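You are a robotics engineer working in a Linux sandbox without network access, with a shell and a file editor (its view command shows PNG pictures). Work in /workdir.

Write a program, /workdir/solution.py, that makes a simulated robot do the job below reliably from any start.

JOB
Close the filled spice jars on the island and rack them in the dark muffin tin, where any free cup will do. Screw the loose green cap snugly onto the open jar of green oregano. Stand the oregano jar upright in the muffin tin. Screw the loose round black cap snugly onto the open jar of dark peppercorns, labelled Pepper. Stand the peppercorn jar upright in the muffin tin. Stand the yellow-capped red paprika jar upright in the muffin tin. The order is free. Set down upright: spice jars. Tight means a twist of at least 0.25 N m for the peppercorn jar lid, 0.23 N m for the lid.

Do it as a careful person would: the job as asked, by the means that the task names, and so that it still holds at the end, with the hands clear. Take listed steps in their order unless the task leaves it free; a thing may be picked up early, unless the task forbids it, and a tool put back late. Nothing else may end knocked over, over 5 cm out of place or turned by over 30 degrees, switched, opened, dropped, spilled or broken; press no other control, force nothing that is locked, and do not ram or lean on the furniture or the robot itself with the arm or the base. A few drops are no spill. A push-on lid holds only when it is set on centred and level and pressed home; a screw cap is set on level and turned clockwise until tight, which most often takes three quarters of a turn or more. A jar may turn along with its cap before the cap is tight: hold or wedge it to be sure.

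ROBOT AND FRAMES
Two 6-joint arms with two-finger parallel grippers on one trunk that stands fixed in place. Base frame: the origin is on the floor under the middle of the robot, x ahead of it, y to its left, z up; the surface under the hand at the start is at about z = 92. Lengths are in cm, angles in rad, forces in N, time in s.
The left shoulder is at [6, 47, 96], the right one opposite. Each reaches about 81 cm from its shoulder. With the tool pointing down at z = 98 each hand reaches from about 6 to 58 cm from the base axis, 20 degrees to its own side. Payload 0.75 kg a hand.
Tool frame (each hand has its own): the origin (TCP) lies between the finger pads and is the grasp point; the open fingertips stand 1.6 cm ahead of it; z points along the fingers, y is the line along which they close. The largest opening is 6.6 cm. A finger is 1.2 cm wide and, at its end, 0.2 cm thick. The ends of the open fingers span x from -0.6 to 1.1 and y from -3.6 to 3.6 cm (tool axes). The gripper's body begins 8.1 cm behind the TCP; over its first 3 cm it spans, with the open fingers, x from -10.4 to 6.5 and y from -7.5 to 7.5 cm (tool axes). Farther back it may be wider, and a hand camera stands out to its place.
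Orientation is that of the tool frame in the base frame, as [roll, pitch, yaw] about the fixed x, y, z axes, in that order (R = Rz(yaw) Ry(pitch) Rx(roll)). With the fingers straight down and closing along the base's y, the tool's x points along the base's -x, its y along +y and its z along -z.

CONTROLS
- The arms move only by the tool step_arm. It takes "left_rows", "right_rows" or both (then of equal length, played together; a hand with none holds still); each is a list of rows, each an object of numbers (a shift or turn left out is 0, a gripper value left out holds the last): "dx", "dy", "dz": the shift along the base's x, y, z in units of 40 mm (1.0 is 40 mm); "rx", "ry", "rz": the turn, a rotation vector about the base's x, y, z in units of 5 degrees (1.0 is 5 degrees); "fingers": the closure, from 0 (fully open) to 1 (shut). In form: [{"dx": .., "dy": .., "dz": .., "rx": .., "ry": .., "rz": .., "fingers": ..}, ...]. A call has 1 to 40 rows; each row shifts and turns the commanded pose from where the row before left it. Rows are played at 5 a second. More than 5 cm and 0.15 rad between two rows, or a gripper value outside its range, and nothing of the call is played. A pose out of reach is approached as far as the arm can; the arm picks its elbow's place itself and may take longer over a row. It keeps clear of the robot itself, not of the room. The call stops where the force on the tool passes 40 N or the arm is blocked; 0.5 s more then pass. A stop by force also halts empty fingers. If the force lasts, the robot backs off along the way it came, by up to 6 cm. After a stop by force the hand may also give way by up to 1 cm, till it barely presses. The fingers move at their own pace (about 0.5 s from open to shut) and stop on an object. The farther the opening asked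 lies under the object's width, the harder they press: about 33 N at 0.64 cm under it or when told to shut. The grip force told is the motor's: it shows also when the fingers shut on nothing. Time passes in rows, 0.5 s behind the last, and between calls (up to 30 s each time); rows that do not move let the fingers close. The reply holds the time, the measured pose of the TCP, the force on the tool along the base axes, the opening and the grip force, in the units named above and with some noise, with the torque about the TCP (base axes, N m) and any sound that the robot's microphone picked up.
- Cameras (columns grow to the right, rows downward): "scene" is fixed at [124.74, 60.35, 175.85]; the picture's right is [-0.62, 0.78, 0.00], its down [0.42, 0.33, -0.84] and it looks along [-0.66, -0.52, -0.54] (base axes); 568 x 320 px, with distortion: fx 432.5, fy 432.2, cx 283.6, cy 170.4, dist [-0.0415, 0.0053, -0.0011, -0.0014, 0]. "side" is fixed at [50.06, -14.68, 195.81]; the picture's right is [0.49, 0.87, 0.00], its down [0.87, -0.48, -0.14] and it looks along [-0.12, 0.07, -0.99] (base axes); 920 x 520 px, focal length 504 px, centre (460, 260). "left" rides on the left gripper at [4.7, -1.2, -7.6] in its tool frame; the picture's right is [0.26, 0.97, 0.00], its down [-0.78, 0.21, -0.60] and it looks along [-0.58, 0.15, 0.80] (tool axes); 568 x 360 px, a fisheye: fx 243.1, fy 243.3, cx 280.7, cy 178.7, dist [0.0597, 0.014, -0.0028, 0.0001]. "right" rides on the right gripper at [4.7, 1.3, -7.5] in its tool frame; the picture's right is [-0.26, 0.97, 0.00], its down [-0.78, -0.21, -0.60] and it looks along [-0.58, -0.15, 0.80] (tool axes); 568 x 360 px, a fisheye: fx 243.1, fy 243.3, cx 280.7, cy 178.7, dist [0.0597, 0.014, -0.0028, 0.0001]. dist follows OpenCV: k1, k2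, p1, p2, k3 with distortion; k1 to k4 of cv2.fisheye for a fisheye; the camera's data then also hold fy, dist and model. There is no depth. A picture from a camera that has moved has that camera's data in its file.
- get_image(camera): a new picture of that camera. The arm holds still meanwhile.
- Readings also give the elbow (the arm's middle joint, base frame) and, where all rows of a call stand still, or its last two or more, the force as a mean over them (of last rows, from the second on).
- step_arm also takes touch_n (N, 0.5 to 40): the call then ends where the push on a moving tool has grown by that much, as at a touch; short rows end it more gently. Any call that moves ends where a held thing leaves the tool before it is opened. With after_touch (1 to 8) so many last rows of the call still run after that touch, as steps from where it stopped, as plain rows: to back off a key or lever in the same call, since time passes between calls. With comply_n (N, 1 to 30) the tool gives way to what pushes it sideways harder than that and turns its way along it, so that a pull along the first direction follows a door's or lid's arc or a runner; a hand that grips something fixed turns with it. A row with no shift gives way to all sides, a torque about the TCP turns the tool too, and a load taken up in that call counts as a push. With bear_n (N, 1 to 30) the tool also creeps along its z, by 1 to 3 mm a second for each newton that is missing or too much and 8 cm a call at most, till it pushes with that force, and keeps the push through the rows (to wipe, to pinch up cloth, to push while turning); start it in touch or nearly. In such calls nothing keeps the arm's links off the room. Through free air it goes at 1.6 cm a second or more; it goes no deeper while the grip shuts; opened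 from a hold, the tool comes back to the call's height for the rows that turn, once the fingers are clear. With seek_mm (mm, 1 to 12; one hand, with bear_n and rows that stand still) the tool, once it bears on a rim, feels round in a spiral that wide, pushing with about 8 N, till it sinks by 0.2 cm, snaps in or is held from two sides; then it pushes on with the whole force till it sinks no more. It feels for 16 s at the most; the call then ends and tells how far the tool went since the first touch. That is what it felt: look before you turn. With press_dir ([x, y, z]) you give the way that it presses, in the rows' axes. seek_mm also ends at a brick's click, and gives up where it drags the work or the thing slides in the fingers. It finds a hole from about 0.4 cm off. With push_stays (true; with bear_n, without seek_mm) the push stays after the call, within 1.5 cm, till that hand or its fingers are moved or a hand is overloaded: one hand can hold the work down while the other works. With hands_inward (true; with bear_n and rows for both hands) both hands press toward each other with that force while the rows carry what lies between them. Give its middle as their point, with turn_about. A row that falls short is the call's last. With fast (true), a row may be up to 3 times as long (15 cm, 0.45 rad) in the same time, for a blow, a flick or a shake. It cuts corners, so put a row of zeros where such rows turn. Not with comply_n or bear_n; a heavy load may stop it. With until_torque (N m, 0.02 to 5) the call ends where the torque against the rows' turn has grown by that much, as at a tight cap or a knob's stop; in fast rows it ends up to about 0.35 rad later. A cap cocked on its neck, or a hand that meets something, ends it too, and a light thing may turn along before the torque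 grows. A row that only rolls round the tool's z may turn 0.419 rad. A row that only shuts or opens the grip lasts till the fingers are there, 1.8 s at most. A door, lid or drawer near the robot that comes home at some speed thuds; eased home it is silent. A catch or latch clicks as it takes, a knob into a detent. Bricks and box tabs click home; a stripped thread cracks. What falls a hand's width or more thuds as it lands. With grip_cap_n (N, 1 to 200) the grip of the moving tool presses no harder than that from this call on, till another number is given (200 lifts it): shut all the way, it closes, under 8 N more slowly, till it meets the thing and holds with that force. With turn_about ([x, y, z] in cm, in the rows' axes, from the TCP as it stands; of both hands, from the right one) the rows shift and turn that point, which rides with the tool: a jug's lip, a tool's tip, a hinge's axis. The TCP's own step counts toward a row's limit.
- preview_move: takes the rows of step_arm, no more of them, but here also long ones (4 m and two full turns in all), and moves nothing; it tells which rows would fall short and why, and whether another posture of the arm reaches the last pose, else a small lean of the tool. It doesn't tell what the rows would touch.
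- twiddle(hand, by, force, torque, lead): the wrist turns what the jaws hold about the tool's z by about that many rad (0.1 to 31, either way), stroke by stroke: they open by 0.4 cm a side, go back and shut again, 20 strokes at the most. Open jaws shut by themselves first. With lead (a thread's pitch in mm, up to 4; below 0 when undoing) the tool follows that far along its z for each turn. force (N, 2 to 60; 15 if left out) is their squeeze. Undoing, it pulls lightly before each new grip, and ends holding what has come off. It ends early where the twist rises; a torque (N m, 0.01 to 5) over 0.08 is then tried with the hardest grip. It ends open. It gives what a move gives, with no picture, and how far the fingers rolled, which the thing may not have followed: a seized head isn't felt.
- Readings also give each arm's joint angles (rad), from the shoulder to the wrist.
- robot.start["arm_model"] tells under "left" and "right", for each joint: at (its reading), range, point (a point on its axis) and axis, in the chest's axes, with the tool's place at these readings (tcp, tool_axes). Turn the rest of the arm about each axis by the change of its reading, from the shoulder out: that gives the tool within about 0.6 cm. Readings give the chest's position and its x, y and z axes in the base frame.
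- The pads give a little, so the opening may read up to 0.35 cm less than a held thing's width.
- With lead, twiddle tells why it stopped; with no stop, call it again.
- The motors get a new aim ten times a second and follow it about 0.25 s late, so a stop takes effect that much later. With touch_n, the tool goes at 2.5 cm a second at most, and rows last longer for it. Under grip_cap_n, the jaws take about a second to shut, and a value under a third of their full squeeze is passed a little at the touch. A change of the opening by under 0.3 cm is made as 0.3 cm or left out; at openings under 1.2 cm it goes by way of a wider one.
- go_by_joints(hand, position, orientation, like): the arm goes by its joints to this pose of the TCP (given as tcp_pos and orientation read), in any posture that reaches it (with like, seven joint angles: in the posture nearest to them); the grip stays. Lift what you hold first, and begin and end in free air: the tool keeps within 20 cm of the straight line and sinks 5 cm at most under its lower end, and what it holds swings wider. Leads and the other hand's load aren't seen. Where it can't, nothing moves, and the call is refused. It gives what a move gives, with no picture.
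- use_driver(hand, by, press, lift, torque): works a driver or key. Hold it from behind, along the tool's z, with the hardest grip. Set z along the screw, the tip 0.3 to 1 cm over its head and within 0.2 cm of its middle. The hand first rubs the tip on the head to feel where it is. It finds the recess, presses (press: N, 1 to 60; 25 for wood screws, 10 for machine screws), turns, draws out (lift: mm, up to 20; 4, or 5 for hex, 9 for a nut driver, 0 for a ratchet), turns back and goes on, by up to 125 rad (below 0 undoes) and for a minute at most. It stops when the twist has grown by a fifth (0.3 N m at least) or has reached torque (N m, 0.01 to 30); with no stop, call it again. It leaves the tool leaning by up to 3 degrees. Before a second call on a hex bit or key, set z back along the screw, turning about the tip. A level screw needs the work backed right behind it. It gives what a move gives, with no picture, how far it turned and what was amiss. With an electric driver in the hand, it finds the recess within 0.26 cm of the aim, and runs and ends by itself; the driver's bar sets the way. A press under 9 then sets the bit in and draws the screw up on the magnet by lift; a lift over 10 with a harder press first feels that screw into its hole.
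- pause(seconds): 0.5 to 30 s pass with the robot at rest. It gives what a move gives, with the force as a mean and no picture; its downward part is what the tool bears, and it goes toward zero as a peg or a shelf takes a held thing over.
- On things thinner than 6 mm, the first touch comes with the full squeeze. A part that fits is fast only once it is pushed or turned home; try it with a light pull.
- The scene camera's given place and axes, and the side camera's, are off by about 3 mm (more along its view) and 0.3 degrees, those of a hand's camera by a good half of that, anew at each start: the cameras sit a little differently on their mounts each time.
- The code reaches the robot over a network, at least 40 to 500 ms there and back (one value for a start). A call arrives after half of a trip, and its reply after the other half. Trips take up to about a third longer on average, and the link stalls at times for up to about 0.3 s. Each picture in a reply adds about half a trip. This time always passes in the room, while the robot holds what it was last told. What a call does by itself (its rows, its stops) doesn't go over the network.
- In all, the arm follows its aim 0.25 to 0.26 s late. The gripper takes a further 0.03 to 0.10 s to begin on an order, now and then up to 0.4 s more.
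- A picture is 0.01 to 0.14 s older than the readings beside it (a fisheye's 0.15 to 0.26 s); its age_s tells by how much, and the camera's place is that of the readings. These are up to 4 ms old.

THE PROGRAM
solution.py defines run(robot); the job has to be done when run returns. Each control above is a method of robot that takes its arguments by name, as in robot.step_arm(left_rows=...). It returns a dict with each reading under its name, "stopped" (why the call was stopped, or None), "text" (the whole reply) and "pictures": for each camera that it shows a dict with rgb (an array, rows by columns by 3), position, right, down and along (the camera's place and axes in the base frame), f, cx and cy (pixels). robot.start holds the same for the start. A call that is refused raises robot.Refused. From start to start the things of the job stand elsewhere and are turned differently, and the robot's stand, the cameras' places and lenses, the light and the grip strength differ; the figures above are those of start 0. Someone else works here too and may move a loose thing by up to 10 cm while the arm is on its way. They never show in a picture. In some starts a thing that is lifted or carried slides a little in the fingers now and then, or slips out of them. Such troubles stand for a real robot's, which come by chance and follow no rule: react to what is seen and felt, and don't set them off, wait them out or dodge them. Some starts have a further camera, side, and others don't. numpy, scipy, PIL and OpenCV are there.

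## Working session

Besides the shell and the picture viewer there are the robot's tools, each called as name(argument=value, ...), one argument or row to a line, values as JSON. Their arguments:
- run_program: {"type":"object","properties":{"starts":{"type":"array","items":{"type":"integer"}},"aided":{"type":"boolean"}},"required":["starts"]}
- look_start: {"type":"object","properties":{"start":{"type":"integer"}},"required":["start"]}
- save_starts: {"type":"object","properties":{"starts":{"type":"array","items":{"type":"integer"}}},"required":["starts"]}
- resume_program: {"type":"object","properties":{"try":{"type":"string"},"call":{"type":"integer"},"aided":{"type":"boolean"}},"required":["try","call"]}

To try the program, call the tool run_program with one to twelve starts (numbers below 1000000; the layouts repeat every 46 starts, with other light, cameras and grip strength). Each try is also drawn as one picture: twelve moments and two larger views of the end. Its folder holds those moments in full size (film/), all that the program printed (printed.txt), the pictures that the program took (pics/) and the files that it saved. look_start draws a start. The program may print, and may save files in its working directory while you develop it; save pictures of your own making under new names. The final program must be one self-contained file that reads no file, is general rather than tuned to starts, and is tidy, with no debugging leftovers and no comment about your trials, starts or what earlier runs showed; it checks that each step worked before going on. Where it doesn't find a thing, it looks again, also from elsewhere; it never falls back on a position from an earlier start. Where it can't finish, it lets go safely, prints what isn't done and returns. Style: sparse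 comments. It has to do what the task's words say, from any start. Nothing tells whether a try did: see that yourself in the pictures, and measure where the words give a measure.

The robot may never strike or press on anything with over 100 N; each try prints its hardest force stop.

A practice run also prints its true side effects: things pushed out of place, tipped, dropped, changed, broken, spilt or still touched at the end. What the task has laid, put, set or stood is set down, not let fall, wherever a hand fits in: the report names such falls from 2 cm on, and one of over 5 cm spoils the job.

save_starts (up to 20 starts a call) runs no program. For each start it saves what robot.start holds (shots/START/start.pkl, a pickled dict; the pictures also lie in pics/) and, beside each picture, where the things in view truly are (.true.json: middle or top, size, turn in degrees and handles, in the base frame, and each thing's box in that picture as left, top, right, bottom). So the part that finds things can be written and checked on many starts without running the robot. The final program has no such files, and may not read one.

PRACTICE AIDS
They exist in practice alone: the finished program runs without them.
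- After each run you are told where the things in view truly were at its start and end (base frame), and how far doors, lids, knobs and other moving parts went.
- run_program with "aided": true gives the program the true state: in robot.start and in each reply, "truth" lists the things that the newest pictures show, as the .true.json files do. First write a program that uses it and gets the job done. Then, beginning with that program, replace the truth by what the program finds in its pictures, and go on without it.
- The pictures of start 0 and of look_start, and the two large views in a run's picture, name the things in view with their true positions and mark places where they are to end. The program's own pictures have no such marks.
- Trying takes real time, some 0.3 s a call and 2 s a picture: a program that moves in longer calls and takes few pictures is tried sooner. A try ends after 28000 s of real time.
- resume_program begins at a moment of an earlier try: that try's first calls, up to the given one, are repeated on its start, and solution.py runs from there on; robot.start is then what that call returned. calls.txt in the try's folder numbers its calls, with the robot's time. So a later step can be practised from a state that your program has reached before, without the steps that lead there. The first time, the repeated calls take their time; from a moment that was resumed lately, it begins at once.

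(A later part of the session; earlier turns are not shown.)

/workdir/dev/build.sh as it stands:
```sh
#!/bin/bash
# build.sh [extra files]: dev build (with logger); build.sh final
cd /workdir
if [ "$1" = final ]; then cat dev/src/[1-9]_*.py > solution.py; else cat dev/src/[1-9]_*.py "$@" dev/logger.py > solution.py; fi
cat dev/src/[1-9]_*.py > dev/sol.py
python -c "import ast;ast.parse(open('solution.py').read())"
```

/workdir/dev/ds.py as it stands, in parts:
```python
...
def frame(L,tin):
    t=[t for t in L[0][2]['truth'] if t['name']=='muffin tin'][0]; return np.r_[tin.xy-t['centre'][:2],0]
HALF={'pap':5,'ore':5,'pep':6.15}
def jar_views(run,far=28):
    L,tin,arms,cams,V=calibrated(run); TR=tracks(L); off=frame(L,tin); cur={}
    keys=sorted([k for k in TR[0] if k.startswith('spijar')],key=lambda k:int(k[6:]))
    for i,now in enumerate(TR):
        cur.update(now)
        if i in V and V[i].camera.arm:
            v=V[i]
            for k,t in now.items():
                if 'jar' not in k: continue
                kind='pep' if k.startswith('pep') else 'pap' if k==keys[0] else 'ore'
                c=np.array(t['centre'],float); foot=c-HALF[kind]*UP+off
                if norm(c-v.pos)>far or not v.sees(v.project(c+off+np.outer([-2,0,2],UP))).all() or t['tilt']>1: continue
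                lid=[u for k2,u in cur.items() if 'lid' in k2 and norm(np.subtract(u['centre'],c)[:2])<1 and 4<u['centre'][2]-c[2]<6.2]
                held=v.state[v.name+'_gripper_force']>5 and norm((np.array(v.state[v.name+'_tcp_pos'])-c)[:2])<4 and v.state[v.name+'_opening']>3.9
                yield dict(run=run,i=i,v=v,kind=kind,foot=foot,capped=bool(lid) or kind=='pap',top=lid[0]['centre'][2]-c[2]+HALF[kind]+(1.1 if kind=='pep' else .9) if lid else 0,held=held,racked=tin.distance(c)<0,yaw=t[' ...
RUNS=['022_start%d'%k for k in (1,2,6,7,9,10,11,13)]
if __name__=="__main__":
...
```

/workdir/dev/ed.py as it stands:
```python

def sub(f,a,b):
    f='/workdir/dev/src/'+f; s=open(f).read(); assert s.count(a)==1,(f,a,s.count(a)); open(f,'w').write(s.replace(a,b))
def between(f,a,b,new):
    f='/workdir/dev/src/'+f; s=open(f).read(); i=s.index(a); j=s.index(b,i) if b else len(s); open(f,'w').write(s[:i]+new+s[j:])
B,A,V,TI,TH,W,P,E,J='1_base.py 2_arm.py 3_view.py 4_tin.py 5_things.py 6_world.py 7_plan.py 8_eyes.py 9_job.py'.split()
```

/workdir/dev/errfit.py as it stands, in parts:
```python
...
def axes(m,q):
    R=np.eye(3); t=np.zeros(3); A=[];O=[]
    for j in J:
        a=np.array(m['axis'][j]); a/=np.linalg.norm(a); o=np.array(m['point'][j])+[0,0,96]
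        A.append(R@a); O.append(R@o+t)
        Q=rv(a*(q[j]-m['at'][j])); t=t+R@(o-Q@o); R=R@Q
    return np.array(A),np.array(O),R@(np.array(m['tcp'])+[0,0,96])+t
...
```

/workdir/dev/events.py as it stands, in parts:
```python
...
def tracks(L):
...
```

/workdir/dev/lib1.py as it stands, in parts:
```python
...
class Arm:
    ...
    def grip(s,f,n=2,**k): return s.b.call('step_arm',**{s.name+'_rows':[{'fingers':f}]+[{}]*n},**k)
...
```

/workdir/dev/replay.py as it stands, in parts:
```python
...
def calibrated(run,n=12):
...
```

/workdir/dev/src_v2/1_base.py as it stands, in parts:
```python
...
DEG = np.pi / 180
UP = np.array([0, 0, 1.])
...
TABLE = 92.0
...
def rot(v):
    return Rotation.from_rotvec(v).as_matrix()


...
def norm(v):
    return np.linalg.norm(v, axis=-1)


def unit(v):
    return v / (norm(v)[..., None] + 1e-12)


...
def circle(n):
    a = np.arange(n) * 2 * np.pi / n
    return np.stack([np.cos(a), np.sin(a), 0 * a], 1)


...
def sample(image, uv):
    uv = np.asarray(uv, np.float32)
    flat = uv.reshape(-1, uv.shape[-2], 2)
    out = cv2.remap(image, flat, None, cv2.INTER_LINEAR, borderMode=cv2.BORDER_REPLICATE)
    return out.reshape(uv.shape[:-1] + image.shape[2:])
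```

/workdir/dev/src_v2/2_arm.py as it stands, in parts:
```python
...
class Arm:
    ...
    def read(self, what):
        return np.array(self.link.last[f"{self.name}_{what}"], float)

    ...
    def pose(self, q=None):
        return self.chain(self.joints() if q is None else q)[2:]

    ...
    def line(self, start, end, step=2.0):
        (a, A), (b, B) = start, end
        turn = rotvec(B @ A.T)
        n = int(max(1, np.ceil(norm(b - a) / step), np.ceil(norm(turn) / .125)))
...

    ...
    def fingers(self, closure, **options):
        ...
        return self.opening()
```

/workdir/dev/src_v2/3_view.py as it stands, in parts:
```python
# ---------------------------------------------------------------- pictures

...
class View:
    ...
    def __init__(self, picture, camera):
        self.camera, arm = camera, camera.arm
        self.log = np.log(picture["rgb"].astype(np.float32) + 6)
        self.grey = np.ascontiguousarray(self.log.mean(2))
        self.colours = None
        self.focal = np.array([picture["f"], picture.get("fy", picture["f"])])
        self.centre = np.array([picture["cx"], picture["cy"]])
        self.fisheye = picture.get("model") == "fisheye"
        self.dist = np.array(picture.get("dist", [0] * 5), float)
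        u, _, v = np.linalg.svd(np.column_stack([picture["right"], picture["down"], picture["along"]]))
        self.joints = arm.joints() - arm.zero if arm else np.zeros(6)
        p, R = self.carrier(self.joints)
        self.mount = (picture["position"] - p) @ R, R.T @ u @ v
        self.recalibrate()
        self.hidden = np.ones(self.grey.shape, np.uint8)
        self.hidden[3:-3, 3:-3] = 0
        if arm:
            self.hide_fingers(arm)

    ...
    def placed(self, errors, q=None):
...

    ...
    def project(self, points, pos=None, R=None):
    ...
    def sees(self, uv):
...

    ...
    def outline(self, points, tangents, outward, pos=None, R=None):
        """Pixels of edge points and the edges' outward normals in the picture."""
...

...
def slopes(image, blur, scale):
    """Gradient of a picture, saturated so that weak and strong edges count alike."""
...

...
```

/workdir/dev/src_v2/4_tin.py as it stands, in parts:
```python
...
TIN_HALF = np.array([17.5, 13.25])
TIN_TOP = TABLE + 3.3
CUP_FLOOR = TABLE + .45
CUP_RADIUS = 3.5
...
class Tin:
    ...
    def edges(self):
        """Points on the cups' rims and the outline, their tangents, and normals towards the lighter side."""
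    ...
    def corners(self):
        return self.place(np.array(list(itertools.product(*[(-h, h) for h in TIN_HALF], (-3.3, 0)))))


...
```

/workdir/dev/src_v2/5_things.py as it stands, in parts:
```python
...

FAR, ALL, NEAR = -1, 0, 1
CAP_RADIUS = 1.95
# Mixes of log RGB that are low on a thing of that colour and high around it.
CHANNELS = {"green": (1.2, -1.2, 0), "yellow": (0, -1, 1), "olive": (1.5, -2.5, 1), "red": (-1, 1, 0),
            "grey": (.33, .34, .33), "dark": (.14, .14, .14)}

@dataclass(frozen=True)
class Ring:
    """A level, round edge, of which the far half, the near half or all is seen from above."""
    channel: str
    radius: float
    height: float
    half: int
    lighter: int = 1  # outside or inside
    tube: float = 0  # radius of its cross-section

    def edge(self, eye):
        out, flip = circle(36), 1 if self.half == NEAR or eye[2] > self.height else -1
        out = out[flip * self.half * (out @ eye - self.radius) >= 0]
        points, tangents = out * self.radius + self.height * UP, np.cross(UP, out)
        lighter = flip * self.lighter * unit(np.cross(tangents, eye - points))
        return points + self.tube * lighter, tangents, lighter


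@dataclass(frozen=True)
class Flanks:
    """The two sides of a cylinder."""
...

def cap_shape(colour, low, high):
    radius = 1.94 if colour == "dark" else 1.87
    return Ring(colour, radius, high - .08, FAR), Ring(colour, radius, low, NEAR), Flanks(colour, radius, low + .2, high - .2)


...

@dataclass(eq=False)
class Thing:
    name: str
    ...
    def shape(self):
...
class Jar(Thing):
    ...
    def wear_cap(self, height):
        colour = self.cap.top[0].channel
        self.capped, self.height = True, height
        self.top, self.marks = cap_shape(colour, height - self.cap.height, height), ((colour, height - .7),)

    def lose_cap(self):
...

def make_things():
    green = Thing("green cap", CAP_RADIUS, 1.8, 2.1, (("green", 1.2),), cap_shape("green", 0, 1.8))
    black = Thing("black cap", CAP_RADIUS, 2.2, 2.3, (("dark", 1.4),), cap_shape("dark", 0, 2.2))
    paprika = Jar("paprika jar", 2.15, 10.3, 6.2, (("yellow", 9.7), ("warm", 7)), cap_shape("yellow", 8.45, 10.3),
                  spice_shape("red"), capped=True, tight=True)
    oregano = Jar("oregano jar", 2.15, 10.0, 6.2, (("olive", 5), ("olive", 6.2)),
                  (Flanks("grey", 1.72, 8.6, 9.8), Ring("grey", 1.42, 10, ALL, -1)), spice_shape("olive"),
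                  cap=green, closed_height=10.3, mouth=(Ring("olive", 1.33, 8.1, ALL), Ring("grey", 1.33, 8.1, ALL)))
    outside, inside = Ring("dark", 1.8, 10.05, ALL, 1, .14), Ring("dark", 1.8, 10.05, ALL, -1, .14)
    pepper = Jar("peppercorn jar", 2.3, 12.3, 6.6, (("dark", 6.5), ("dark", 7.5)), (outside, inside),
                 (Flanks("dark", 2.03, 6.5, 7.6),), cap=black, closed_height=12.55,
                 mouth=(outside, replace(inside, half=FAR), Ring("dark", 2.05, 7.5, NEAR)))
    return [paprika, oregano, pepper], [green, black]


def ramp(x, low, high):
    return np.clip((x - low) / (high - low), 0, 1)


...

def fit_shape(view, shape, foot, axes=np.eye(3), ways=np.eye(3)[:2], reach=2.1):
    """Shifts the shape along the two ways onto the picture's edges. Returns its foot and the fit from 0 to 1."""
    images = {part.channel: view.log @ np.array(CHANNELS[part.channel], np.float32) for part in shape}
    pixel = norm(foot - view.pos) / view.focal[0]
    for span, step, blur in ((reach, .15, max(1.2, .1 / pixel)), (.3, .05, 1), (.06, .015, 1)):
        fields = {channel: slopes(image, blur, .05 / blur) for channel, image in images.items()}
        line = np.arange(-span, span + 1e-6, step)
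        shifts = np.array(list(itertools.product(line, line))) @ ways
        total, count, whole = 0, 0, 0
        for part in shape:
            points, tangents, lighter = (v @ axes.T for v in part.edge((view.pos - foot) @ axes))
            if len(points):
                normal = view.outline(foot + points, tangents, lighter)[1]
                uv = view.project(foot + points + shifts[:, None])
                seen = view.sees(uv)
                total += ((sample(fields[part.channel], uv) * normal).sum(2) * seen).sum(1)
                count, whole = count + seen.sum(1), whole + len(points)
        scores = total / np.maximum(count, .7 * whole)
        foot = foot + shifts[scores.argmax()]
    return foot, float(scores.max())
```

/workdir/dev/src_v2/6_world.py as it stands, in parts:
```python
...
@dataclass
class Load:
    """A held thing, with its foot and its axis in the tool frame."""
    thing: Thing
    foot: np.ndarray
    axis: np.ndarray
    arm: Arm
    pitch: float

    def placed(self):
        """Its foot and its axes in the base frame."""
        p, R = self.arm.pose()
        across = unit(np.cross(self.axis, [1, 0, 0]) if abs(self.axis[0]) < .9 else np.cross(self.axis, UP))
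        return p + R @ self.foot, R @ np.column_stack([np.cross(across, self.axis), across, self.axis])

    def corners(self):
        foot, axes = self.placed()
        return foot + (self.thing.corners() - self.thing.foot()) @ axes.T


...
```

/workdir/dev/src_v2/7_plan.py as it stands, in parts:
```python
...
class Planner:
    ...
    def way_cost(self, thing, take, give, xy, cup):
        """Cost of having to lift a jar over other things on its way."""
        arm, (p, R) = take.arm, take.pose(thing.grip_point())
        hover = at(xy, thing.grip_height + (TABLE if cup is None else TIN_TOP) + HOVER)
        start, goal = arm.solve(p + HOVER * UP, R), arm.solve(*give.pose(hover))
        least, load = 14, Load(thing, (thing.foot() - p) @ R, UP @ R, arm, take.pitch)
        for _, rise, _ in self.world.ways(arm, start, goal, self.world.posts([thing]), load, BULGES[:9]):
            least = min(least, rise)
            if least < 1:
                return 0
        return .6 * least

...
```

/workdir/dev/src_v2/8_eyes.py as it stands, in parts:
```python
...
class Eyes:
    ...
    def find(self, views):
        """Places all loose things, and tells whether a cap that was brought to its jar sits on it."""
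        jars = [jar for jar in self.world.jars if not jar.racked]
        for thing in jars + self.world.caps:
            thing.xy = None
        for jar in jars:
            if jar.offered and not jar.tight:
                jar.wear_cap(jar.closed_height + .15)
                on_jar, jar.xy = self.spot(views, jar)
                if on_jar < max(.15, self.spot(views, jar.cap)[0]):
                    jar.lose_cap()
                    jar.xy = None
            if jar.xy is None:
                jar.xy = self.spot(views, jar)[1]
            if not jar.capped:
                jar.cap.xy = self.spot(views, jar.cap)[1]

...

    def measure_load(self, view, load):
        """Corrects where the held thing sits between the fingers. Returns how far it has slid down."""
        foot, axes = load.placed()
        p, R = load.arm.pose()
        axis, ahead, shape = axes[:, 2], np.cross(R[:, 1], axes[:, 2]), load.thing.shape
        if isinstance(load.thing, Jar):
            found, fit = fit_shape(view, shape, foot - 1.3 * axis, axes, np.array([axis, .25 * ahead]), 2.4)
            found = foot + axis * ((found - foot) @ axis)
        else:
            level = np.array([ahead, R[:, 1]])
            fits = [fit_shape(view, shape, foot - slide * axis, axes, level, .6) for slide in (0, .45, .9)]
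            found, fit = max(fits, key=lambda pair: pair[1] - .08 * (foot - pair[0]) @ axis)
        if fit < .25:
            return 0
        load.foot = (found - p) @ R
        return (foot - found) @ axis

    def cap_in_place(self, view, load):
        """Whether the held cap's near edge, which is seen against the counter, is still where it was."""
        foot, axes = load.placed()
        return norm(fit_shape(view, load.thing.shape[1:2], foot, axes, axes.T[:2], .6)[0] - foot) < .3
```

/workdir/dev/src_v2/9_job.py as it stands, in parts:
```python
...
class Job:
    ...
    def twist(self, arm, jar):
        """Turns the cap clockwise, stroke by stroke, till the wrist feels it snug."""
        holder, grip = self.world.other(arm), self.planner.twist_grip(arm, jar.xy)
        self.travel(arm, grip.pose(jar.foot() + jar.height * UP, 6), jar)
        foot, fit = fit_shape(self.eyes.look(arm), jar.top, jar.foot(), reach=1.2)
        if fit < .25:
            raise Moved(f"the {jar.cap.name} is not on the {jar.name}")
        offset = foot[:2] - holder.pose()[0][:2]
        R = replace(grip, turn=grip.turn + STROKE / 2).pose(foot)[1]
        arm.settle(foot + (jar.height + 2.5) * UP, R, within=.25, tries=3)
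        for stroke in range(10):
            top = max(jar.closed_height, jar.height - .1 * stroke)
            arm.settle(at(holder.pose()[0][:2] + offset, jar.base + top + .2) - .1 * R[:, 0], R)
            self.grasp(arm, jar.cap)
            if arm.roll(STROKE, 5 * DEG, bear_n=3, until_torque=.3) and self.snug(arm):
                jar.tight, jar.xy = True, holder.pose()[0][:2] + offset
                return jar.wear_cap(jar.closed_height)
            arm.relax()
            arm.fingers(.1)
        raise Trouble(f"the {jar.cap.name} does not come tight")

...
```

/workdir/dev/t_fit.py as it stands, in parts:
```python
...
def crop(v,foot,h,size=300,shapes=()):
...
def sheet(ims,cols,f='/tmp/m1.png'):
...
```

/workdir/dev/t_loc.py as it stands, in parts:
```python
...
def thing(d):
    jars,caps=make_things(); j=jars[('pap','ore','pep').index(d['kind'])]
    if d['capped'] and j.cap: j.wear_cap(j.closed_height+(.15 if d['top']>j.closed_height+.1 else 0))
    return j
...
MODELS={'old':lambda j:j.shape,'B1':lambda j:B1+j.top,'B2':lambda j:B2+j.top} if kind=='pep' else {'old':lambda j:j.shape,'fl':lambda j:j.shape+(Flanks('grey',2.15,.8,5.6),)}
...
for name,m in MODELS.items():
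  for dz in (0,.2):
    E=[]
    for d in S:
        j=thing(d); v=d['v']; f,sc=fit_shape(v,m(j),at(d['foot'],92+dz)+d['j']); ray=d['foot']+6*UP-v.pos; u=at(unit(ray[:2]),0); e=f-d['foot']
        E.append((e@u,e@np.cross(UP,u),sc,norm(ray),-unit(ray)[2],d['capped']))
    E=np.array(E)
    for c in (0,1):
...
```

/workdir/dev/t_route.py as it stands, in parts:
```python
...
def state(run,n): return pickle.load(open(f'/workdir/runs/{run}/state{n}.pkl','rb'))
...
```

```bash
cd /workdir; python - <<'EOF'
import sys; sys.path.insert(0,'/workdir/dev')
from ed import *
sub(TI,"TIN_TOP = TABLE + 3.3\nCUP_FLOOR = TABLE + .45","TIN_TOP = TABLE + 3.12\nCUP_FLOOR = TABLE + .4")
sub(TI,"(-3.3, 0)))))","(TABLE - TIN_TOP, 0)))))")
sub(V,"        self.colours = None\n","        self.colours, self.fields = None, {}\n")
sub(TH,"FAR, ALL, NEAR = -1, 0, 1\n","")
between(TH,"@dataclass(frozen=True)\nclass Ring:","@dataclass(frozen=True)\nclass Flanks:",'''@dataclass(frozen=True)
class Ring:
    """A level, round edge: all of it, its near half, or the half that looks the upper or the lower one."""
    channel: str
    radius: float
    height: float
    half: str
    lighter: int = 1  # outside or inside
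    tube: float = 0  # radius of its cross-section

    def edge(self, eye):
        out, flip = circle(36), 1 if self.half == "near" or eye[2] > self.height else -1
        out = out[flip * {"all": 0, "upper": -1}.get(self.half, 1) * (out @ eye - self.radius) >= 0]
        points, tangents = out * self.radius + self.height * UP, np.cross(UP, out)
        lighter = flip * self.lighter * unit(np.cross(tangents, eye - points))
        return points + self.tube * lighter, tangents, lighter


''')
between(TH,"def cap_shape(","@dataclass(eq=False)\nclass Thing:",'''class Pattern:
    """The edges that a view shows on the near side of a jar, such as the print on its label."""
    channel = "grey"

    def __init__(self, view, radius, heights, foot, axes):
        eye = (view.pos - foot) @ axes
        angles = np.arctan2(eye[1], eye[0]) + np.arange(-.85, .85, .04 / radius)
        out = np.c_[np.cos(angles), np.sin(angles), 0 * angles]
        points = radius * out + np.arange(*heights, .04)[:, None, None] * UP
        uv = view.project(foot + points @ axes.T)
        patch = cv2.GaussianBlur(sample(view.grey, uv), (0, 0), 1.5)
        rise, sweep = np.gradient(patch)
        strength = np.hypot(rise, sweep) * cv2.erode(view.sees(uv).astype(np.uint8), np.ones((7, 7)))
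        rows, columns = np.nonzero((strength == ndimage.maximum_filter(strength, 3)) & (strength > .02))
        keep = np.argsort(-strength[rows, columns])[:150]
        rows, columns = rows[keep], columns[keep]
        lighter = unit(rise[rows, columns, None] * UP + sweep[rows, columns, None] * np.cross(UP, out[columns]))
        self.edges = points[rows, columns], np.cross(out[columns], lighter), lighter

    def edge(self, eye):
        return self.edges


def cap_shape(colour, low, high):
    radius = 1.94 if colour == "dark" else 1.87
    return (Ring(colour, radius, high - .08, "upper"), Ring(colour, radius, low, "near"),
            Flanks(colour, radius, low + .2, high - .2))


def spice_shape(colour):
    """Label, foot and sides of a short jar that is filled with a coloured spice."""
    return (Ring(colour, 2.15, 5.78, "near"), Ring("grey", 2.15, 5.78, "near"), Ring(colour, 2.05, .1, "near"),
            Flanks(colour, 2.1, 5.8, 7.4), Flanks("grey", 2.15, 5.8, 7.4))


''')
between(TH,"def make_things():","def ramp(",'''def make_things():
    green = Thing("green cap", CAP_RADIUS, 1.8, 1.95, (("green", 1.2),), cap_shape("green", 0, 1.8))
    black = Thing("black cap", CAP_RADIUS, 2.2, 2.15, (("dark", 1.4),), cap_shape("dark", 0, 2.2))
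    paprika = Jar("paprika jar", 2.15, 10.3, 5.4, (("yellow", 9.7), ("warm", 7)), cap_shape("yellow", 8.45, 10.3),
                  spice_shape("red"), capped=True, tight=True)
    oregano = Jar("oregano jar", 2.15, 10.0, 5.4, (("olive", 5), ("olive", 6.2)),
                  (Flanks("grey", 1.72, 8.6, 9.8), Ring("grey", 1.42, 10, "all", -1)), spice_shape("olive"),
                  cap=green, closed_height=10.35, mouth=(Ring("olive", 1.33, 8.1, "all"), Ring("grey", 1.33, 8.1, "all")))
    collar, gap = Ring("dark", 1.8, 10.05, "all", 1, .14), Ring("dark", 1.8, 10.05, "all", -1, .14)
    peppercorns = (Flanks("grey", 2.3, 3, 8.6), Flanks("dark", 1.98, 3, 7.4), Ring("dark", 2, 7.4, "upper"),
                   Ring("dark", 2, .45, "near"), Ring("grey", 2.3, 6.8, "near"), replace(collar, half="lower"))
    pepper = Jar("peppercorn jar", 2.3, 12.3, 6.0, (("dark", 6.5), ("dark", 7.3)), (collar, gap), peppercorns,
                 cap=black, closed_height=12.7, mouth=(collar, replace(gap, half="upper"), Ring("dark", 2.05, 7.5, "near")))
    return [paprika, oregano, pepper], [green, black]


''')
between(TH,"def fit_shape(",None,'''def fit_shape(view, shape, foot, axes=np.eye(3), ways=np.eye(3)[:2], reach=2.1):
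    """Shifts the shape along the two ways onto the picture's edges. Returns its foot and the fit from 0 to 1."""
    pixel = norm(foot - view.pos) / view.focal[0]
    for span, step, blur in ((reach, .15, round(max(1.2, .1 / pixel), 1)), (.15, .05, 1), (.045, .015, 1)):
        lines = [step * np.arange(-n, n + 1) for n in np.round(np.ones(2) * span / step)]
        shifts = np.array(list(itertools.product(*lines))) @ ways
        total, count, whole = 0, 0, 0
        for part in shape:
            if (part.channel, blur) not in view.fields:
                image = view.log @ np.array(CHANNELS[part.channel], np.float32)
                view.fields[part.channel, blur] = slopes(image, blur, .05 / blur)
            points, tangents, lighter = (v @ axes.T for v in part.edge((view.pos - foot) @ axes))
            if len(points):
                normal = view.outline(foot + points, tangents, lighter)[1]
                uv = view.project(foot + points + shifts[:, None])
                seen = view.sees(uv)
                total += ((sample(view.fields[part.channel, blur], uv) * normal).sum(2) * seen).sum(1)
                count, whole = count + seen.sum(1), whole + len(points)
        scores = total / np.maximum(count, .7 * whole)
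        foot = foot + shifts[scores.argmax()]
    return foot, float(scores.max())


''')
sub(J,"jar.wear_cap(jar.closed_height + .15)","jar.wear_cap(jar.closed_height + .2)")
sub(E,"jar.wear_cap(jar.closed_height + .15)","jar.wear_cap(jar.closed_height + .2)")
sub(J,"jar.base + top + .2)","jar.base + top)")
EOF
dev/build.sh final; python - <<'EOF'
s=open('/workdir/dev/t_loc.py').read()
i=s.index('B1='); j=s.index('rng=')
s=s[:i]+"MODELS={'new':lambda j:j.shape}\nif kind=='pep': MODELS.update(nolow=lambda j:j.body+((j.top[0],j.top[2]) if j.capped else j.top),c2=lambda j:j.shape+(Ring('dark',1.8,10.05,'lower',-1,.14),))\n"+s[j:]
s=s.replace("for dz in (0,.2)","for dz in (.18,)").replace("(.15 if d['top']>j.closed_height+.1","(.2 if d['top']>j.closed_height+.1").replace("v=d['v']; f,sc","v=d['v']; v.fields={}; f,sc").replace("E=np.array(E)","E=np.array(E); print([(d['run'][9:],d['i'],round(e[0],1),round(e[2],2)) for d,e in zip(S,E.tolist()) if abs(e[0])>1 or abs(e[1])>.8])")
open('/workdir/dev/t_loc.py','w').write(s)
EOF
python dev/t_loc.py pep
```

```text
[('1', 68, -1.3, 0.06), ('1', 96, 0.2, 0.09), ('1', 99, -0.2, 0.05), ('6', 287, -1.3, 0.13), ('7', 88, 2.0, 0.37), ('9', 29, 1.2, 0.27), ('9', 397, 2.5, 0.2), ('10', 134, 1.3, 0.31), ('10', 169, 1.2, 0.31), ('10', 198, 1.3, 0.33), ('11', 792, 2.3, 0.29), ('11', 796, 1.6, 0.33), ('13', 295, -1.3, 0.2), ('13', 298, -2.9, 0.08), ('13', 304, -2.4, 0.24)]
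new 0.18 0  far n48 d-0.19±0.29 mx1.2 l1.06 f0.38/0.05| steep n14 d-0.11±0.22 mx0.4 l0.24 f0.38/0.18| mid n11 d-0.10±0.98 mx2.5 l1.48 f0.23/0.06| level n2 d+1.17±0.81 mx2.0 l0.12 f0.40/0.37|
new 0.18 1  far n58 d-0.05±0.46 mx2.9 l0.41 f0.49/0.08| steep n6 d-0.10±0.12 mx0.1 l0.22 f0.42/0.26| mid n30 d+0.02±0.07 mx0.2 l0.16 f0.43/0.24| level n23 d+0.54±0.85 mx2.4 l0.95 f0.23/0.20|
[('1', 68, -1.3, 0.06), ('1', 96, 0.2, 0.09), ('1', 99, -0.2, 0.05), ('6', 287, -1.3, 0.13), ('7', 88, 2.0, 0.37), ('9', 29, 1.2, 0.27), ('9', 397, 2.5, 0.2), ('10', 134, 1.0, 0.39), ('10', 198, 1.0, 0.39), ('11', 792, 2.2, 0.32), ('13', 295, -1.3, 0.2), ('13', 298, -2.9, 0.09), ('13', 304, -2.2, 0.26)]
nolow 0.18 0  far n48 d-0.19±0.29 mx1.2 l1.06 f0.38/0.05| steep n14 d-0.11±0.22 mx0.4 l0.24 f0.38/0.18| mid n11 d-0.10±0.98 mx2.5 l1.48 f0.23/0.06| level n2 d+1.17±0.81 mx2.0 l0.12 f0.40/0.37|
nolow 0.18 1  far n58 d-0.08±0.46 mx2.9 l0.40 f0.47/0.09| steep n6 d-0.12±0.11 mx0.1 l0.45 f0.40/0.26| mid n30 d+0.03±0.07 mx0.2 l0.16 f0.42/0.22| level n23 d+0.41±0.74 mx2.2 l0.96 f0.32/0.25|
[('1', 68, -1.3, 0.06), ('1', 96, 0.2, 0.08), ('1', 99, -0.2, 0.05), ('6', 287, -1.3, 0.14), ('7', 88, 1.9, 0.39), ('7', 187, -1.0, 0.2), ('9', 397, 2.5, 0.21), ('10', 134, 1.0, 0.33), ('11', 792, 1.9, 0.3), ('11', 796, 1.3, 0.27), ('13', 295, -1.3, 0.2), ('13', 298, -2.9, 0.08), ('13', 304, -2.4, 0.2)]
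c2 0.18 0  far n48 d-0.18±0.23 mx0.7 l1.06 f0.34/0.05| steep n14 d-0.12±0.22 mx0.4 l0.29 f0.37/0.18| mid n11 d-0.10±0.99 mx2.5 l1.47 f0.21/0.06| level n2 d+1.13±0.78 mx1.9 l0.13 f0.40/0.39|
c2 0.18 1  far n58 d-0.05±0.46 mx2.9 l0.29 f0.46/0.08| steep n6 d-0.12±0.12 mx0.1 l0.26 f0.43/0.28| mid n30 d+0.00±0.07 mx0.3 l0.16 f0.44/0.25| level n23 d+0.38±0.73 mx2.4 l0.95 f0.27/0.20|
```

```bash
cd /workdir; python - <<'EOF'
import sys; sys.path.insert(0,'/workdir/dev')
from ed import *
sub(TH,'''        self.capped, self.height = True, height
        self.top, self.marks = cap_shape(colour, height - self.cap.height, height), ((colour, height - .7),)
''','''        self.capped, self.height, self.marks = True, height, ((colour, height - .7),)
        top, rim, sides = cap_shape(colour, height - self.cap.height, height)
        self.top = (top, sides) if colour == "dark" else (top, rim, sides)
''')
between(W,"@dataclass\nclass Load:","    def placed(self):",'''class Load:
    """A thing that stands on this foot and is gripped in this pose. Its foot and axis are kept in the tool frame."""

    def __init__(self, thing, grip, foot, pose):
        self.thing, self.arm, self.pitch = thing, grip.arm, grip.pitch
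        self.shape, self.fit = thing.shape, 0
        self.put(foot, UP, pose)
        self.as_taken = self.foot

    def put(self, foot, axis, pose=None):
        p, R = pose or self.arm.pose()
        self.foot, self.axis = (foot - p) @ R, axis @ R

    def slid(self):
        return norm(self.foot - self.as_taken)

''')
sub(P,"Load(thing, (thing.foot() - p) @ R, UP @ R, arm, take.pitch)","Load(thing, take, thing.foot(), (p, R))")
between(E,"    def measure_load(self","    def cap_in_place(",'''    def note_jar(self, view, load):
        """Keeps the look of a jar that has just been gripped, to tell later whether it has moved in the fingers."""
        foot, axes = load.placed()
        load.shape = load.thing.shape + (Pattern(view, load.thing.radius, (.3, 7.6), foot, axes),)
        load.fit = fit_shape(view, load.shape, foot, axes, reach=0)[1]

    def track_jar(self, view, load):
        """Corrects how the held jar sits between the fingers. Returns how far it has moved, or None if it is lost."""
        (foot, axes), (p, R) = load.placed(), load.arm.pose()
        across = unit(np.cross(R[:, 1], p - view.pos))
        ways = np.array([.6 * across, 2 * np.cross(across, R[:, 1])])

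        def best(foot, axes, tilts, reach):
            turns = rot(np.outer(tilts, R[:, 1]) * DEG)
            fits = [(*fit_shape(view, load.shape, p + turn @ (foot - p), turn @ axes, ways, reach), turn @ axes) for turn in turns]
            return max(fits, key=lambda fit: fit[1] - .1 * norm(fit[2][:, 2] - axes[:, 2]))

        still = best(foot, axes, [0], 0)[1]
        if still > .8 * load.fit:
            return 0
        found, _, turned = best(foot - 1.5 * axes[:, 2], axes, np.arange(-30, 31, 6), (6, 1.5))
        found, fit, turned = best(found, turned, np.arange(-4.5, 5, 1.5), (.6, .3))
        if fit < still + .05:
            return 0 if still > .45 * load.fit else None
        if fit < .45 * load.fit:
            return None
        load.put(found, turned[:, 2])
        load.shape = load.thing.shape + (Pattern(view, load.thing.radius, (.3, 7.6), *load.placed()),)
        load.fit = fit_shape(view, load.shape, *load.placed(), reach=0)[1]
        return norm(found - foot)

    def measure_cap(self, view, load):
        """Corrects where the held cap sits between the fingers. Returns how far it has slid down."""
        (foot, axes), R = load.placed(), load.arm.pose()[1]
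        axis = axes[:, 2]
        level = np.array([np.cross(R[:, 1], axis), R[:, 1]])
        fits = [fit_shape(view, load.shape, foot - slide * axis, axes, level, .6) for slide in (0, .45, .9)]
        found, fit = max(fits, key=lambda pair: pair[1] - .08 * (foot - pair[0]) @ axis)
        if fit < .25:
            return 0
        load.put(found, axis)
        return (foot - found) @ axis

''')
sub(E,'''        load.shape = load.thing.shape + (Pattern(view, load.thing.radius, (.3, 7.6), *load.placed()),)
        load.fit = fit_shape(view, load.shape, *load.placed(), reach=0)[1]
        return norm''','''        self.note_jar(view, load)
        return norm''')
EOF
dev/build.sh final; cat > dev/t_track.py <<'EOF'
from ds import *
import types
ims=[]
for run in sys.argv[1:] or RUNS:
    L,tin,arms,cams,V=calibrated(run); TR=tracks(L); off=frame(L,tin)+.18*UP
    keys=sorted([k for k in TR[0] if k.startswith('spijar')],key=lambda k:int(k[6:])); load=None
    for i,now in enumerate(TR):
        n,k,r=L[i]
        if load and any('fingers' in row for row in k.get(load.arm.name+'_rows',[])): load=None
        if i not in V or not V[i].camera.arm: continue
        v=V[i]; arm=v.camera.arm; arm.link.last=v.state; p,R=arm.pose()
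        if v.state[v.name+'_gripper_force']<5: continue
        T=[(k,t) for k,t in now.items() if 'jar' in k and 'lid' not in k and norm((t['centre']+off-p)[:2])<5.5 and abs(t['centre'][2]-p[2])<6]
        if not T or (not load and (T[0][1]['tilt']>2 or abs(T[0][1]['centre'][2]-p[2])>2.5)): continue
        k,t=T[0]; kind='pep' if k.startswith('pep') else 'pap' if k==keys[0] else 'ore'; c=t['centre']+off
        lid=[u for k2,u in now.items() if 'lid' in k2 and 4<norm(np.subtract(u['centre'],t['centre']))<6.2 and u['centre'][2]>t['centre'][2]]
        if not load:
            jars,caps=make_things(); j=jars[('pap','ore','pep').index(kind)]; j.xy=c[:2]
            if lid and j.cap: j.wear_cap(j.closed_height)
            foot=c-HALF[kind]*UP; foot-=R[:,1]*((c-p)@R[:,1])
            load=Load(j,types.SimpleNamespace(arm=arm,pitch=0),foot,(p,R)); Eyes.note_jar(None,v,load); c0=(c-p)@R; m0=load.foot+HALF[kind]*load.axis
            print('%s #%d %s%s p%d n%d fit %.2f'%(run[9:],i,kind,'C'*j.capped,np.arcsin(-R[2,2])/DEG,len(load.shape[-1].edges[0]),load.fit),end='')
        else:
            E=types.SimpleNamespace(note_jar=lambda v,l:Eyes.note_jar(None,v,l)); f0=load.fit
            still=fit_shape(v,load.shape,*load.placed(),reach=0)[1]; t0=time.time(); r=Eyes.track_jar(E,v,load); foot,axes=load.placed()
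            print(' | #%d %.2f'%(i,still/f0),r and round(r,1),'true',((c-p)@R-c0)[::2].round(1),'t%d'%t['tilt'],*(('got',(load.foot+HALF[kind]*load.axis-m0)[::2].round(1),'t%d'%(np.arccos(axes[2,2])/DEG),'%.1fs'%(time.time()-t0)) if r else ()),end='')
            if r!=0: ims.append(crop(v,foot,10,300,[(load.shape,foot,axes)]))
        if not any(j in V and j>i and j<i+12 for j in range(i,i+12)) or True: pass
        nxt=[j for j in V if j>i and V[j].camera.arm is arm]
        if not nxt or any('fingers' in row for q in range(i,nxt[0]) for row in L[q][1].get(arm.name+'_rows',[])): print()
if ims: sheet(ims[:12],6)
EOF
rm -f /tmp/m1.png; python dev/t_track.py
```

```text
1 #65 papC p60 n139 fit 0.57 | #68 0.83 0 true [-0.2 -0.1] t1
1 #96 papC p60 n142 fit 0.51 | #99 0.96 0 true [ 0.2 -0. ] t1
1 #121 papC p36 n150 fit 0.49 | #125 0.22 None true [-0.6 -0.1] t2
1 #181 oreC p60 n150 fit 0.56 | #184 0.91 0 true [0.1 0. ] t1
1 #260 oreC p47 n150 fit 0.63 | #263 0.87 0 true [0.  0.1] t1
1 #295 pep p60 n150 fit 0.42 | #298 1.02 0 true [-0.2 -0.2] t0
1 #496 pepC p60 n150 fit 0.54 | #499 0.75 0 true [-0.4  0.1] t1
2 #102 papC p26 n150 fit 0.53 | #106 -0.01 None true [4.1 2.5] t13 | #112 0.08 None true [3.8 3.2] t18 | #122 0.10 None true [3.9 3.2] t19 | #131 0.14 None true [3.9 3. ] t17
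6 #65 papC p35 n150 fit 0.62
6 #155 oreC p60 n146 fit 0.47 | #158 0.79 0 true [0.1 0.1] t1
6 #229 oreC p37 n150 fit 0.56 | #233 0.41 0 true [ 0.2 -0. ] t1
6 #267 pep p60 n150 fit 0.51 | #270 0.18 2.7 true [1.7 2.1] t7 got [1.8 2.1] t4 0.8s
6 #382 pepC p36 n133 fit 0.44 | #385 0.31 2.2 true [-0.2 -0. ] t21 got [-1.  -0.9] t13 0.8s
7 #68 papC p48 n130 fit 0.48 | #72 0.26 0.5 true [-0.2 -0. ] t0 got [-0.1  0.7] t2 0.7s
7 #97 pep p26 n150 fit 0.52 | #100 0.68 0 true [-0.1  0. ] t0
7 #197 oreC p36 n150 fit 0.64 | #200 0.85 0 true [0.2 0. ] t0
7 #276 oreC p36 n150 fit 0.63 | #280 0.69 0.3 true [-0.2  0.1] t0 got [-0.1 -0.4] t3 0.8s
7 #783 pepC p48 n150 fit 0.52 | #786 0.98 0.5 true [-0.1  0. ] t1 got [ 0.2 -0.7] t5 0.8s
9 #65 papC p35 n150 fit 0.61 | #69 0.68 0 true [0.1 0.1] t1
9 #95 ore p60 n150 fit 0.57 | #98 0.94 0 true [-0.1  0.1] t1
9 #120 ore p60 n150 fit 0.53 | #123 0.90 0 true [0.2 0.1] t1
9 #145 ore p61 n150 fit 0.60 | #148 0.92 0 true [-0.1  0. ] t1
9 #342 oreC p37 n150 fit 0.55 | #345 0.23 0.5 true [0.6 0. ] t2 got [0.4 0.3] t0 0.8s
9 #375 pep p60 n150 fit 0.37 | #378 0.86 0 true [-0.  -0.1] t1
9 #475 pepC p60 n150 fit 0.43 | #478 0.56 0 true [-0.3  0.1] t0
10 #71 papC p37 n150 fit 0.56 | #74 0.68 0 true [-0.1  0. ] t0
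10 #258 pepC p47 n142 fit 0.65 | #261 0.56 None true [0.1 0.1] t1
10 #288 ore p60 n150 fit 0.47 | #291 0.69 0 true [0.  0.1] t1
10 #562 oreC p35 n150 fit 0.56 | #565 0.15 1.8 true [ 0.2 -0.1] t17 got [0.2 0. ] t20 0.8s | #571 0.67 0 true [ 0.2 -0.1] t16
10 #608 oreC p36 n150 fit 0.52 | #611 0.48 0 true [ 0.3 -0.2] t1 | #617 0.40 0 true [ 0.3 -0.2] t1
10 #707 oreC p37 n150 fit 0.60 | #710 0.07 None true [ 4.  -1.3] t41 | #716 0.09 None true [ 3.9 -1.7] t46
11 #69 papC p35 n150 fit 0.59 | #72 0.69 0 true [0.1 0.1] t0
11 #639 oreC p60 n150 fit 0.51 | #642 0.86 0 true [ 0.2 -0. ] t1
11 #714 oreC p36 n150 fit 0.58 | #717 0.76 0 true [0.1 0.2] t1
11 #744 pep p59 n82 fit 0.31 | #747 0.79 0 true [ 0.  -0.2] t0
11 #862 pepC p60 n142 fit 0.58 | #865 0.59 0.2 true [0.3 0.1] t0 got [0.1 0.1] t0 0.7s
13 #64 papC p35 n150 fit 0.53 | #67 0.49 0 true [0.2 0.1] t0
13 #97 pep p75 n115 fit 0.35 | #100 0.69 0 true [ 0. -0.] t0
13 #304 oreC p36 n150 fit 0.54 | #308 0.47 0 true [0.5 0.1] t1
```

```bash
cd /workdir; cat > dev/t_x.py <<'EOF'
from t_fit import *
top=[];bot=[]
for run,a,b in (('1',121,125),('6',229,233),('7',68,72),('9',475,478),('13',64,67),('2',102,106),('10',707,710)):
    L=load('022_start'+run)
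    for i,row in ((a,top),(b,bot)):
        im=list(L[i][2]['pictures'].values())[0]['rgb'][:,160:420,::-1].copy(); im=np.clip(im*(220/np.percentile(im,98)),0,255).astype(np.uint8)
        for y in range(40,360,80): cv2.line(im,(0,y),(259,y),(255,0,0))
        cv2.putText(im,'%s #%d'%(run,i),(3,12),0,.45,(0,255,0)); row.append(im)
sheet(top+bot,7)
EOF
rm -f /tmp/m1.png; python dev/t_x.py
```

```text
(no output)
```

View /tmp/m1.png

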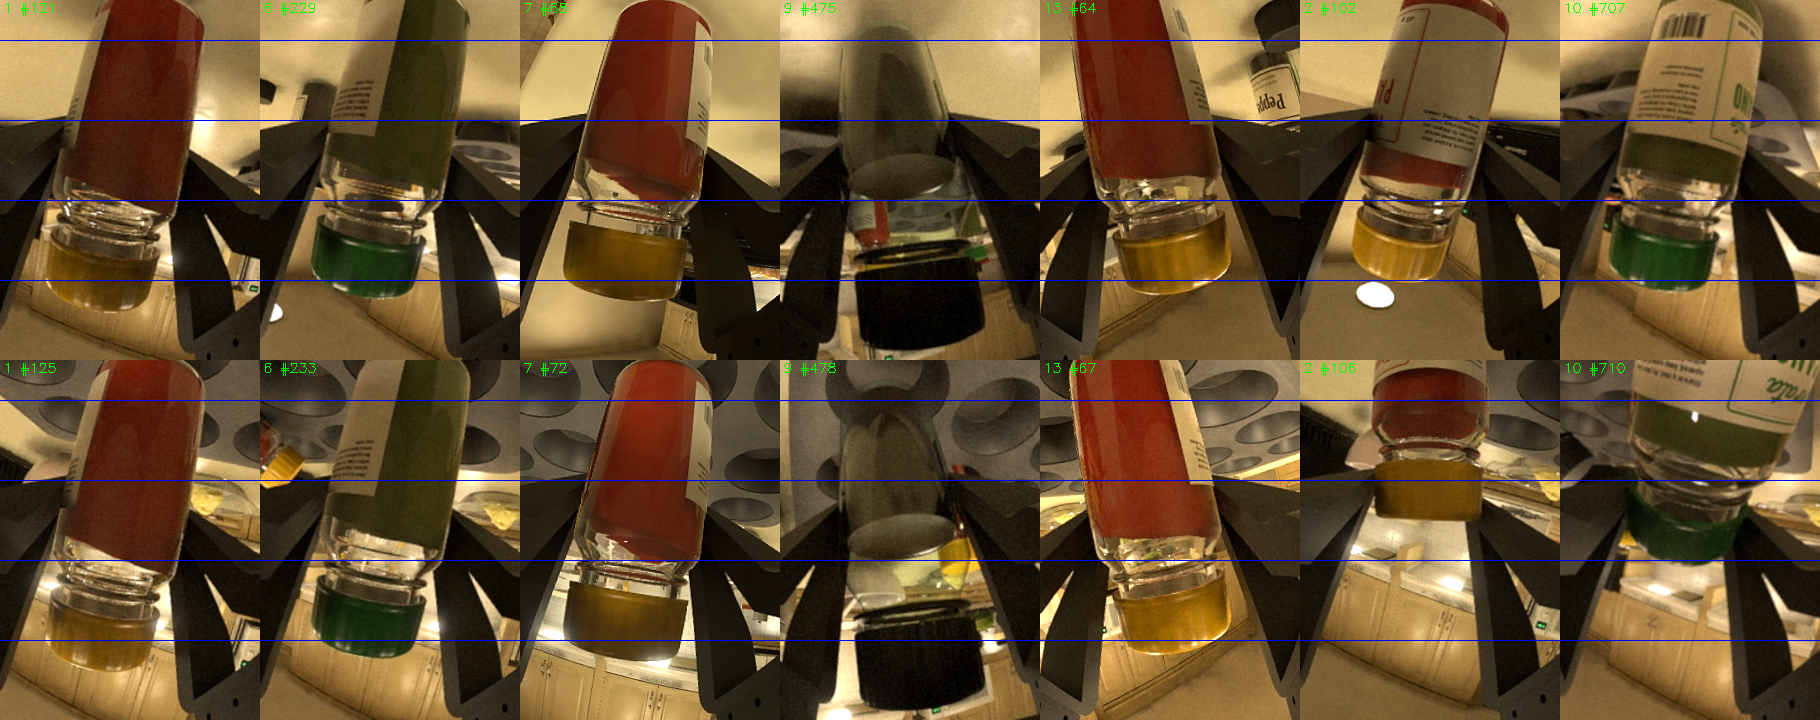

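```bash
cd /workdir; python - <<'EOF'
import sys; sys.path.insert(0,'/workdir/dev')
from ed import *
sub(TH,"scores = total / np.maximum(count, .7 * whole)","scores = total / np.sqrt((count + 1) * np.maximum(count, .7 * whole))")
sub(TH,"(strength > .02)","(strength > .06)")
sub(TH,"[:150]","[:100]")
s=open('dev/t_track.py').read()
s=s.replace("            load=Load(","            foot,f00=fit_shape(v,j.shape,foot,ways=np.array([np.cross(R[:,1],UP),.4*UP]),reach=.75); foot,f00=fit_shape(v,j.shape,foot,reach=.15)\n            load=Load(")
s=s.replace("fit %.2f'%(","fit %.2f/%.2f'%(").replace("load.fit),end='')","f00,load.fit),end='')")
open('dev/t_track.py','w').write(s)
EOF
dev/build.sh final; rm -f /tmp/m1.png; python dev/t_track.py
```

```text
1 #65 papC p60 n57 fit 0.54/0.68 | #68 0.88 0 true [-0.2 -0.1] t1
1 #96 papC p60 n53 fit 0.55/0.69 | #99 0.94 0 true [ 0.2 -0. ] t1
1 #121 papC p36 n69 fit 0.23/0.55 | #125 0.34 0 true [-0.6 -0.1] t2
1 #181 oreC p60 n91 fit 0.37/0.59 | #184 0.92 0 true [0.1 0. ] t1
1 #260 oreC p47 n100 fit 0.51/0.69 | #263 0.80 0 true [0.  0.1] t1
1 #295 pep p60 n100 fit 0.23/0.50 | #298 0.94 0 true [-0.2 -0.2] t0
1 #496 pepC p60 n100 fit 0.50/0.67 | #499 0.89 0 true [-0.4  0.1] t1
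2 #102 papC p26 n100 fit 0.53/0.69 | #106 0.02 None true [4.1 2.5] t13 | #112 0.00 None true [3.8 3.2] t18 | #122 0.06 None true [3.9 3.2] t19 | #131 0.05 None true [3.9 3. ] t17
6 #65 papC p35 n100 fit 0.37/0.62
6 #155 oreC p60 n63 fit 0.36/0.57 | #158 0.79 0 true [0.1 0.1] t1
6 #229 oreC p37 n63 fit 0.38/0.61 | #233 0.55 0 true [ 0.2 -0. ] t1
6 #267 pep p60 n100 fit 0.26/0.51 | #270 0.19 2.7 true [1.7 2.1] t7 got [1.8 2.2] t7 0.8s
6 #382 pepC p36 n70 fit 0.27/0.51 | #385 0.41 2.2 true [-0.2 -0. ] t21 got [ 0.  -0.1] t19 0.7s
7 #68 papC p48 n52 fit 0.45/0.59 | #72 0.58 0 true [-0.2 -0. ] t0
7 #97 pep p26 n88 fit 0.47/0.57 | #100 0.83 0 true [-0.1  0. ] t0
7 #197 oreC p36 n100 fit 0.45/0.67 | #200 0.91 0 true [0.2 0. ] t0
7 #276 oreC p36 n100 fit 0.54/0.71 | #280 0.79 0 true [-0.2  0.1] t0
7 #783 pepC p48 n100 fit 0.31/0.56 | #786 0.97 0.5 true [-0.1  0. ] t1 got [ 0.1 -0.7] t5 0.8s
9 #65 papC p35 n80 fit 0.40/0.64 | #69 0.73 0 true [0.1 0.1] t1
9 #95 ore p60 n100 fit 0.36/0.58 | #98 0.96 0 true [-0.1  0.1] t1
9 #120 ore p60 n100 fit 0.39/0.62 | #123 0.90 0 true [0.2 0.1] t1
9 #145 ore p61 n100 fit 0.43/0.63 | #148 0.95 0 true [-0.1  0. ] t1
9 #342 oreC p37 n97 fit 0.48/0.67 | #345 0.16 0.3 true [0.6 0. ] t2 got [0.4 0. ] t2 0.7s
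9 #375 pep p60 n76 fit 0.27/0.44 | #378 0.93 0 true [-0.  -0.1] t1
9 #475 pepC p60 n48 fit 0.32/0.44 | #478 0.67 0 true [-0.3  0.1] t0
10 #71 papC p37 n74 fit 0.40/0.60 | #74 0.70 0 true [-0.1  0. ] t0
10 #258 pepC p47 n100 fit 0.39/0.66 | #261 0.48 None true [0.1 0.1] t1
10 #288 ore p60 n38 fit 0.41/0.53 | #291 0.93 0 true [0.  0.1] t1
10 #562 oreC p35 n100 fit 0.54/0.69 | #565 0.07 1.7 true [ 0.2 -0.1] t17 got [ 0.2 -0.1] t18 0.8s | #571 0.62 0 true [ 0.2 -0.1] t16
10 #608 oreC p36 n97 fit 0.52/0.68 | #611 0.30 0 true [ 0.3 -0.2] t1 | #617 0.53 0 true [ 0.3 -0.2] t1
10 #707 oreC p37 n80 fit 0.50/0.68 | #710 0.09 5.8 true [ 4.  -1.3] t41 got [ 3.8 -0.6] t32 0.7s | #716 0.26 1.3 true [ 3.9 -1.7] t46 got [ 3.8 -1.1] t42 0.8s
11 #69 papC p35 n86 fit 0.33/0.60 | #72 0.77 0 true [0.1 0.1] t0
11 #639 oreC p60 n85 fit 0.40/0.60 | #642 0.85 0 true [ 0.2 -0. ] t1
11 #714 oreC p36 n100 fit 0.47/0.67 | #717 0.67 0 true [0.1 0.2] t1
11 #744 pep p59 n36 fit 0.32/0.38 | #747 0.60 0 true [ 0.  -0.2] t0
11 #862 pepC p60 n100 fit 0.38/0.63 | #865 0.63 0.2 true [0.3 0.1] t0 got [0.1 0.1] t0 0.8s
13 #64 papC p35 n73 fit 0.39/0.64 | #67 0.62 0 true [0.2 0.1] t0
13 #97 pep p75 n25 fit 0.52/0.55 | #100 0.74 0 true [ 0. -0.] t0
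13 #304 oreC p36 n61 fit 0.42/0.63 | #308 0.67 0 true [0.5 0.1] t1
```

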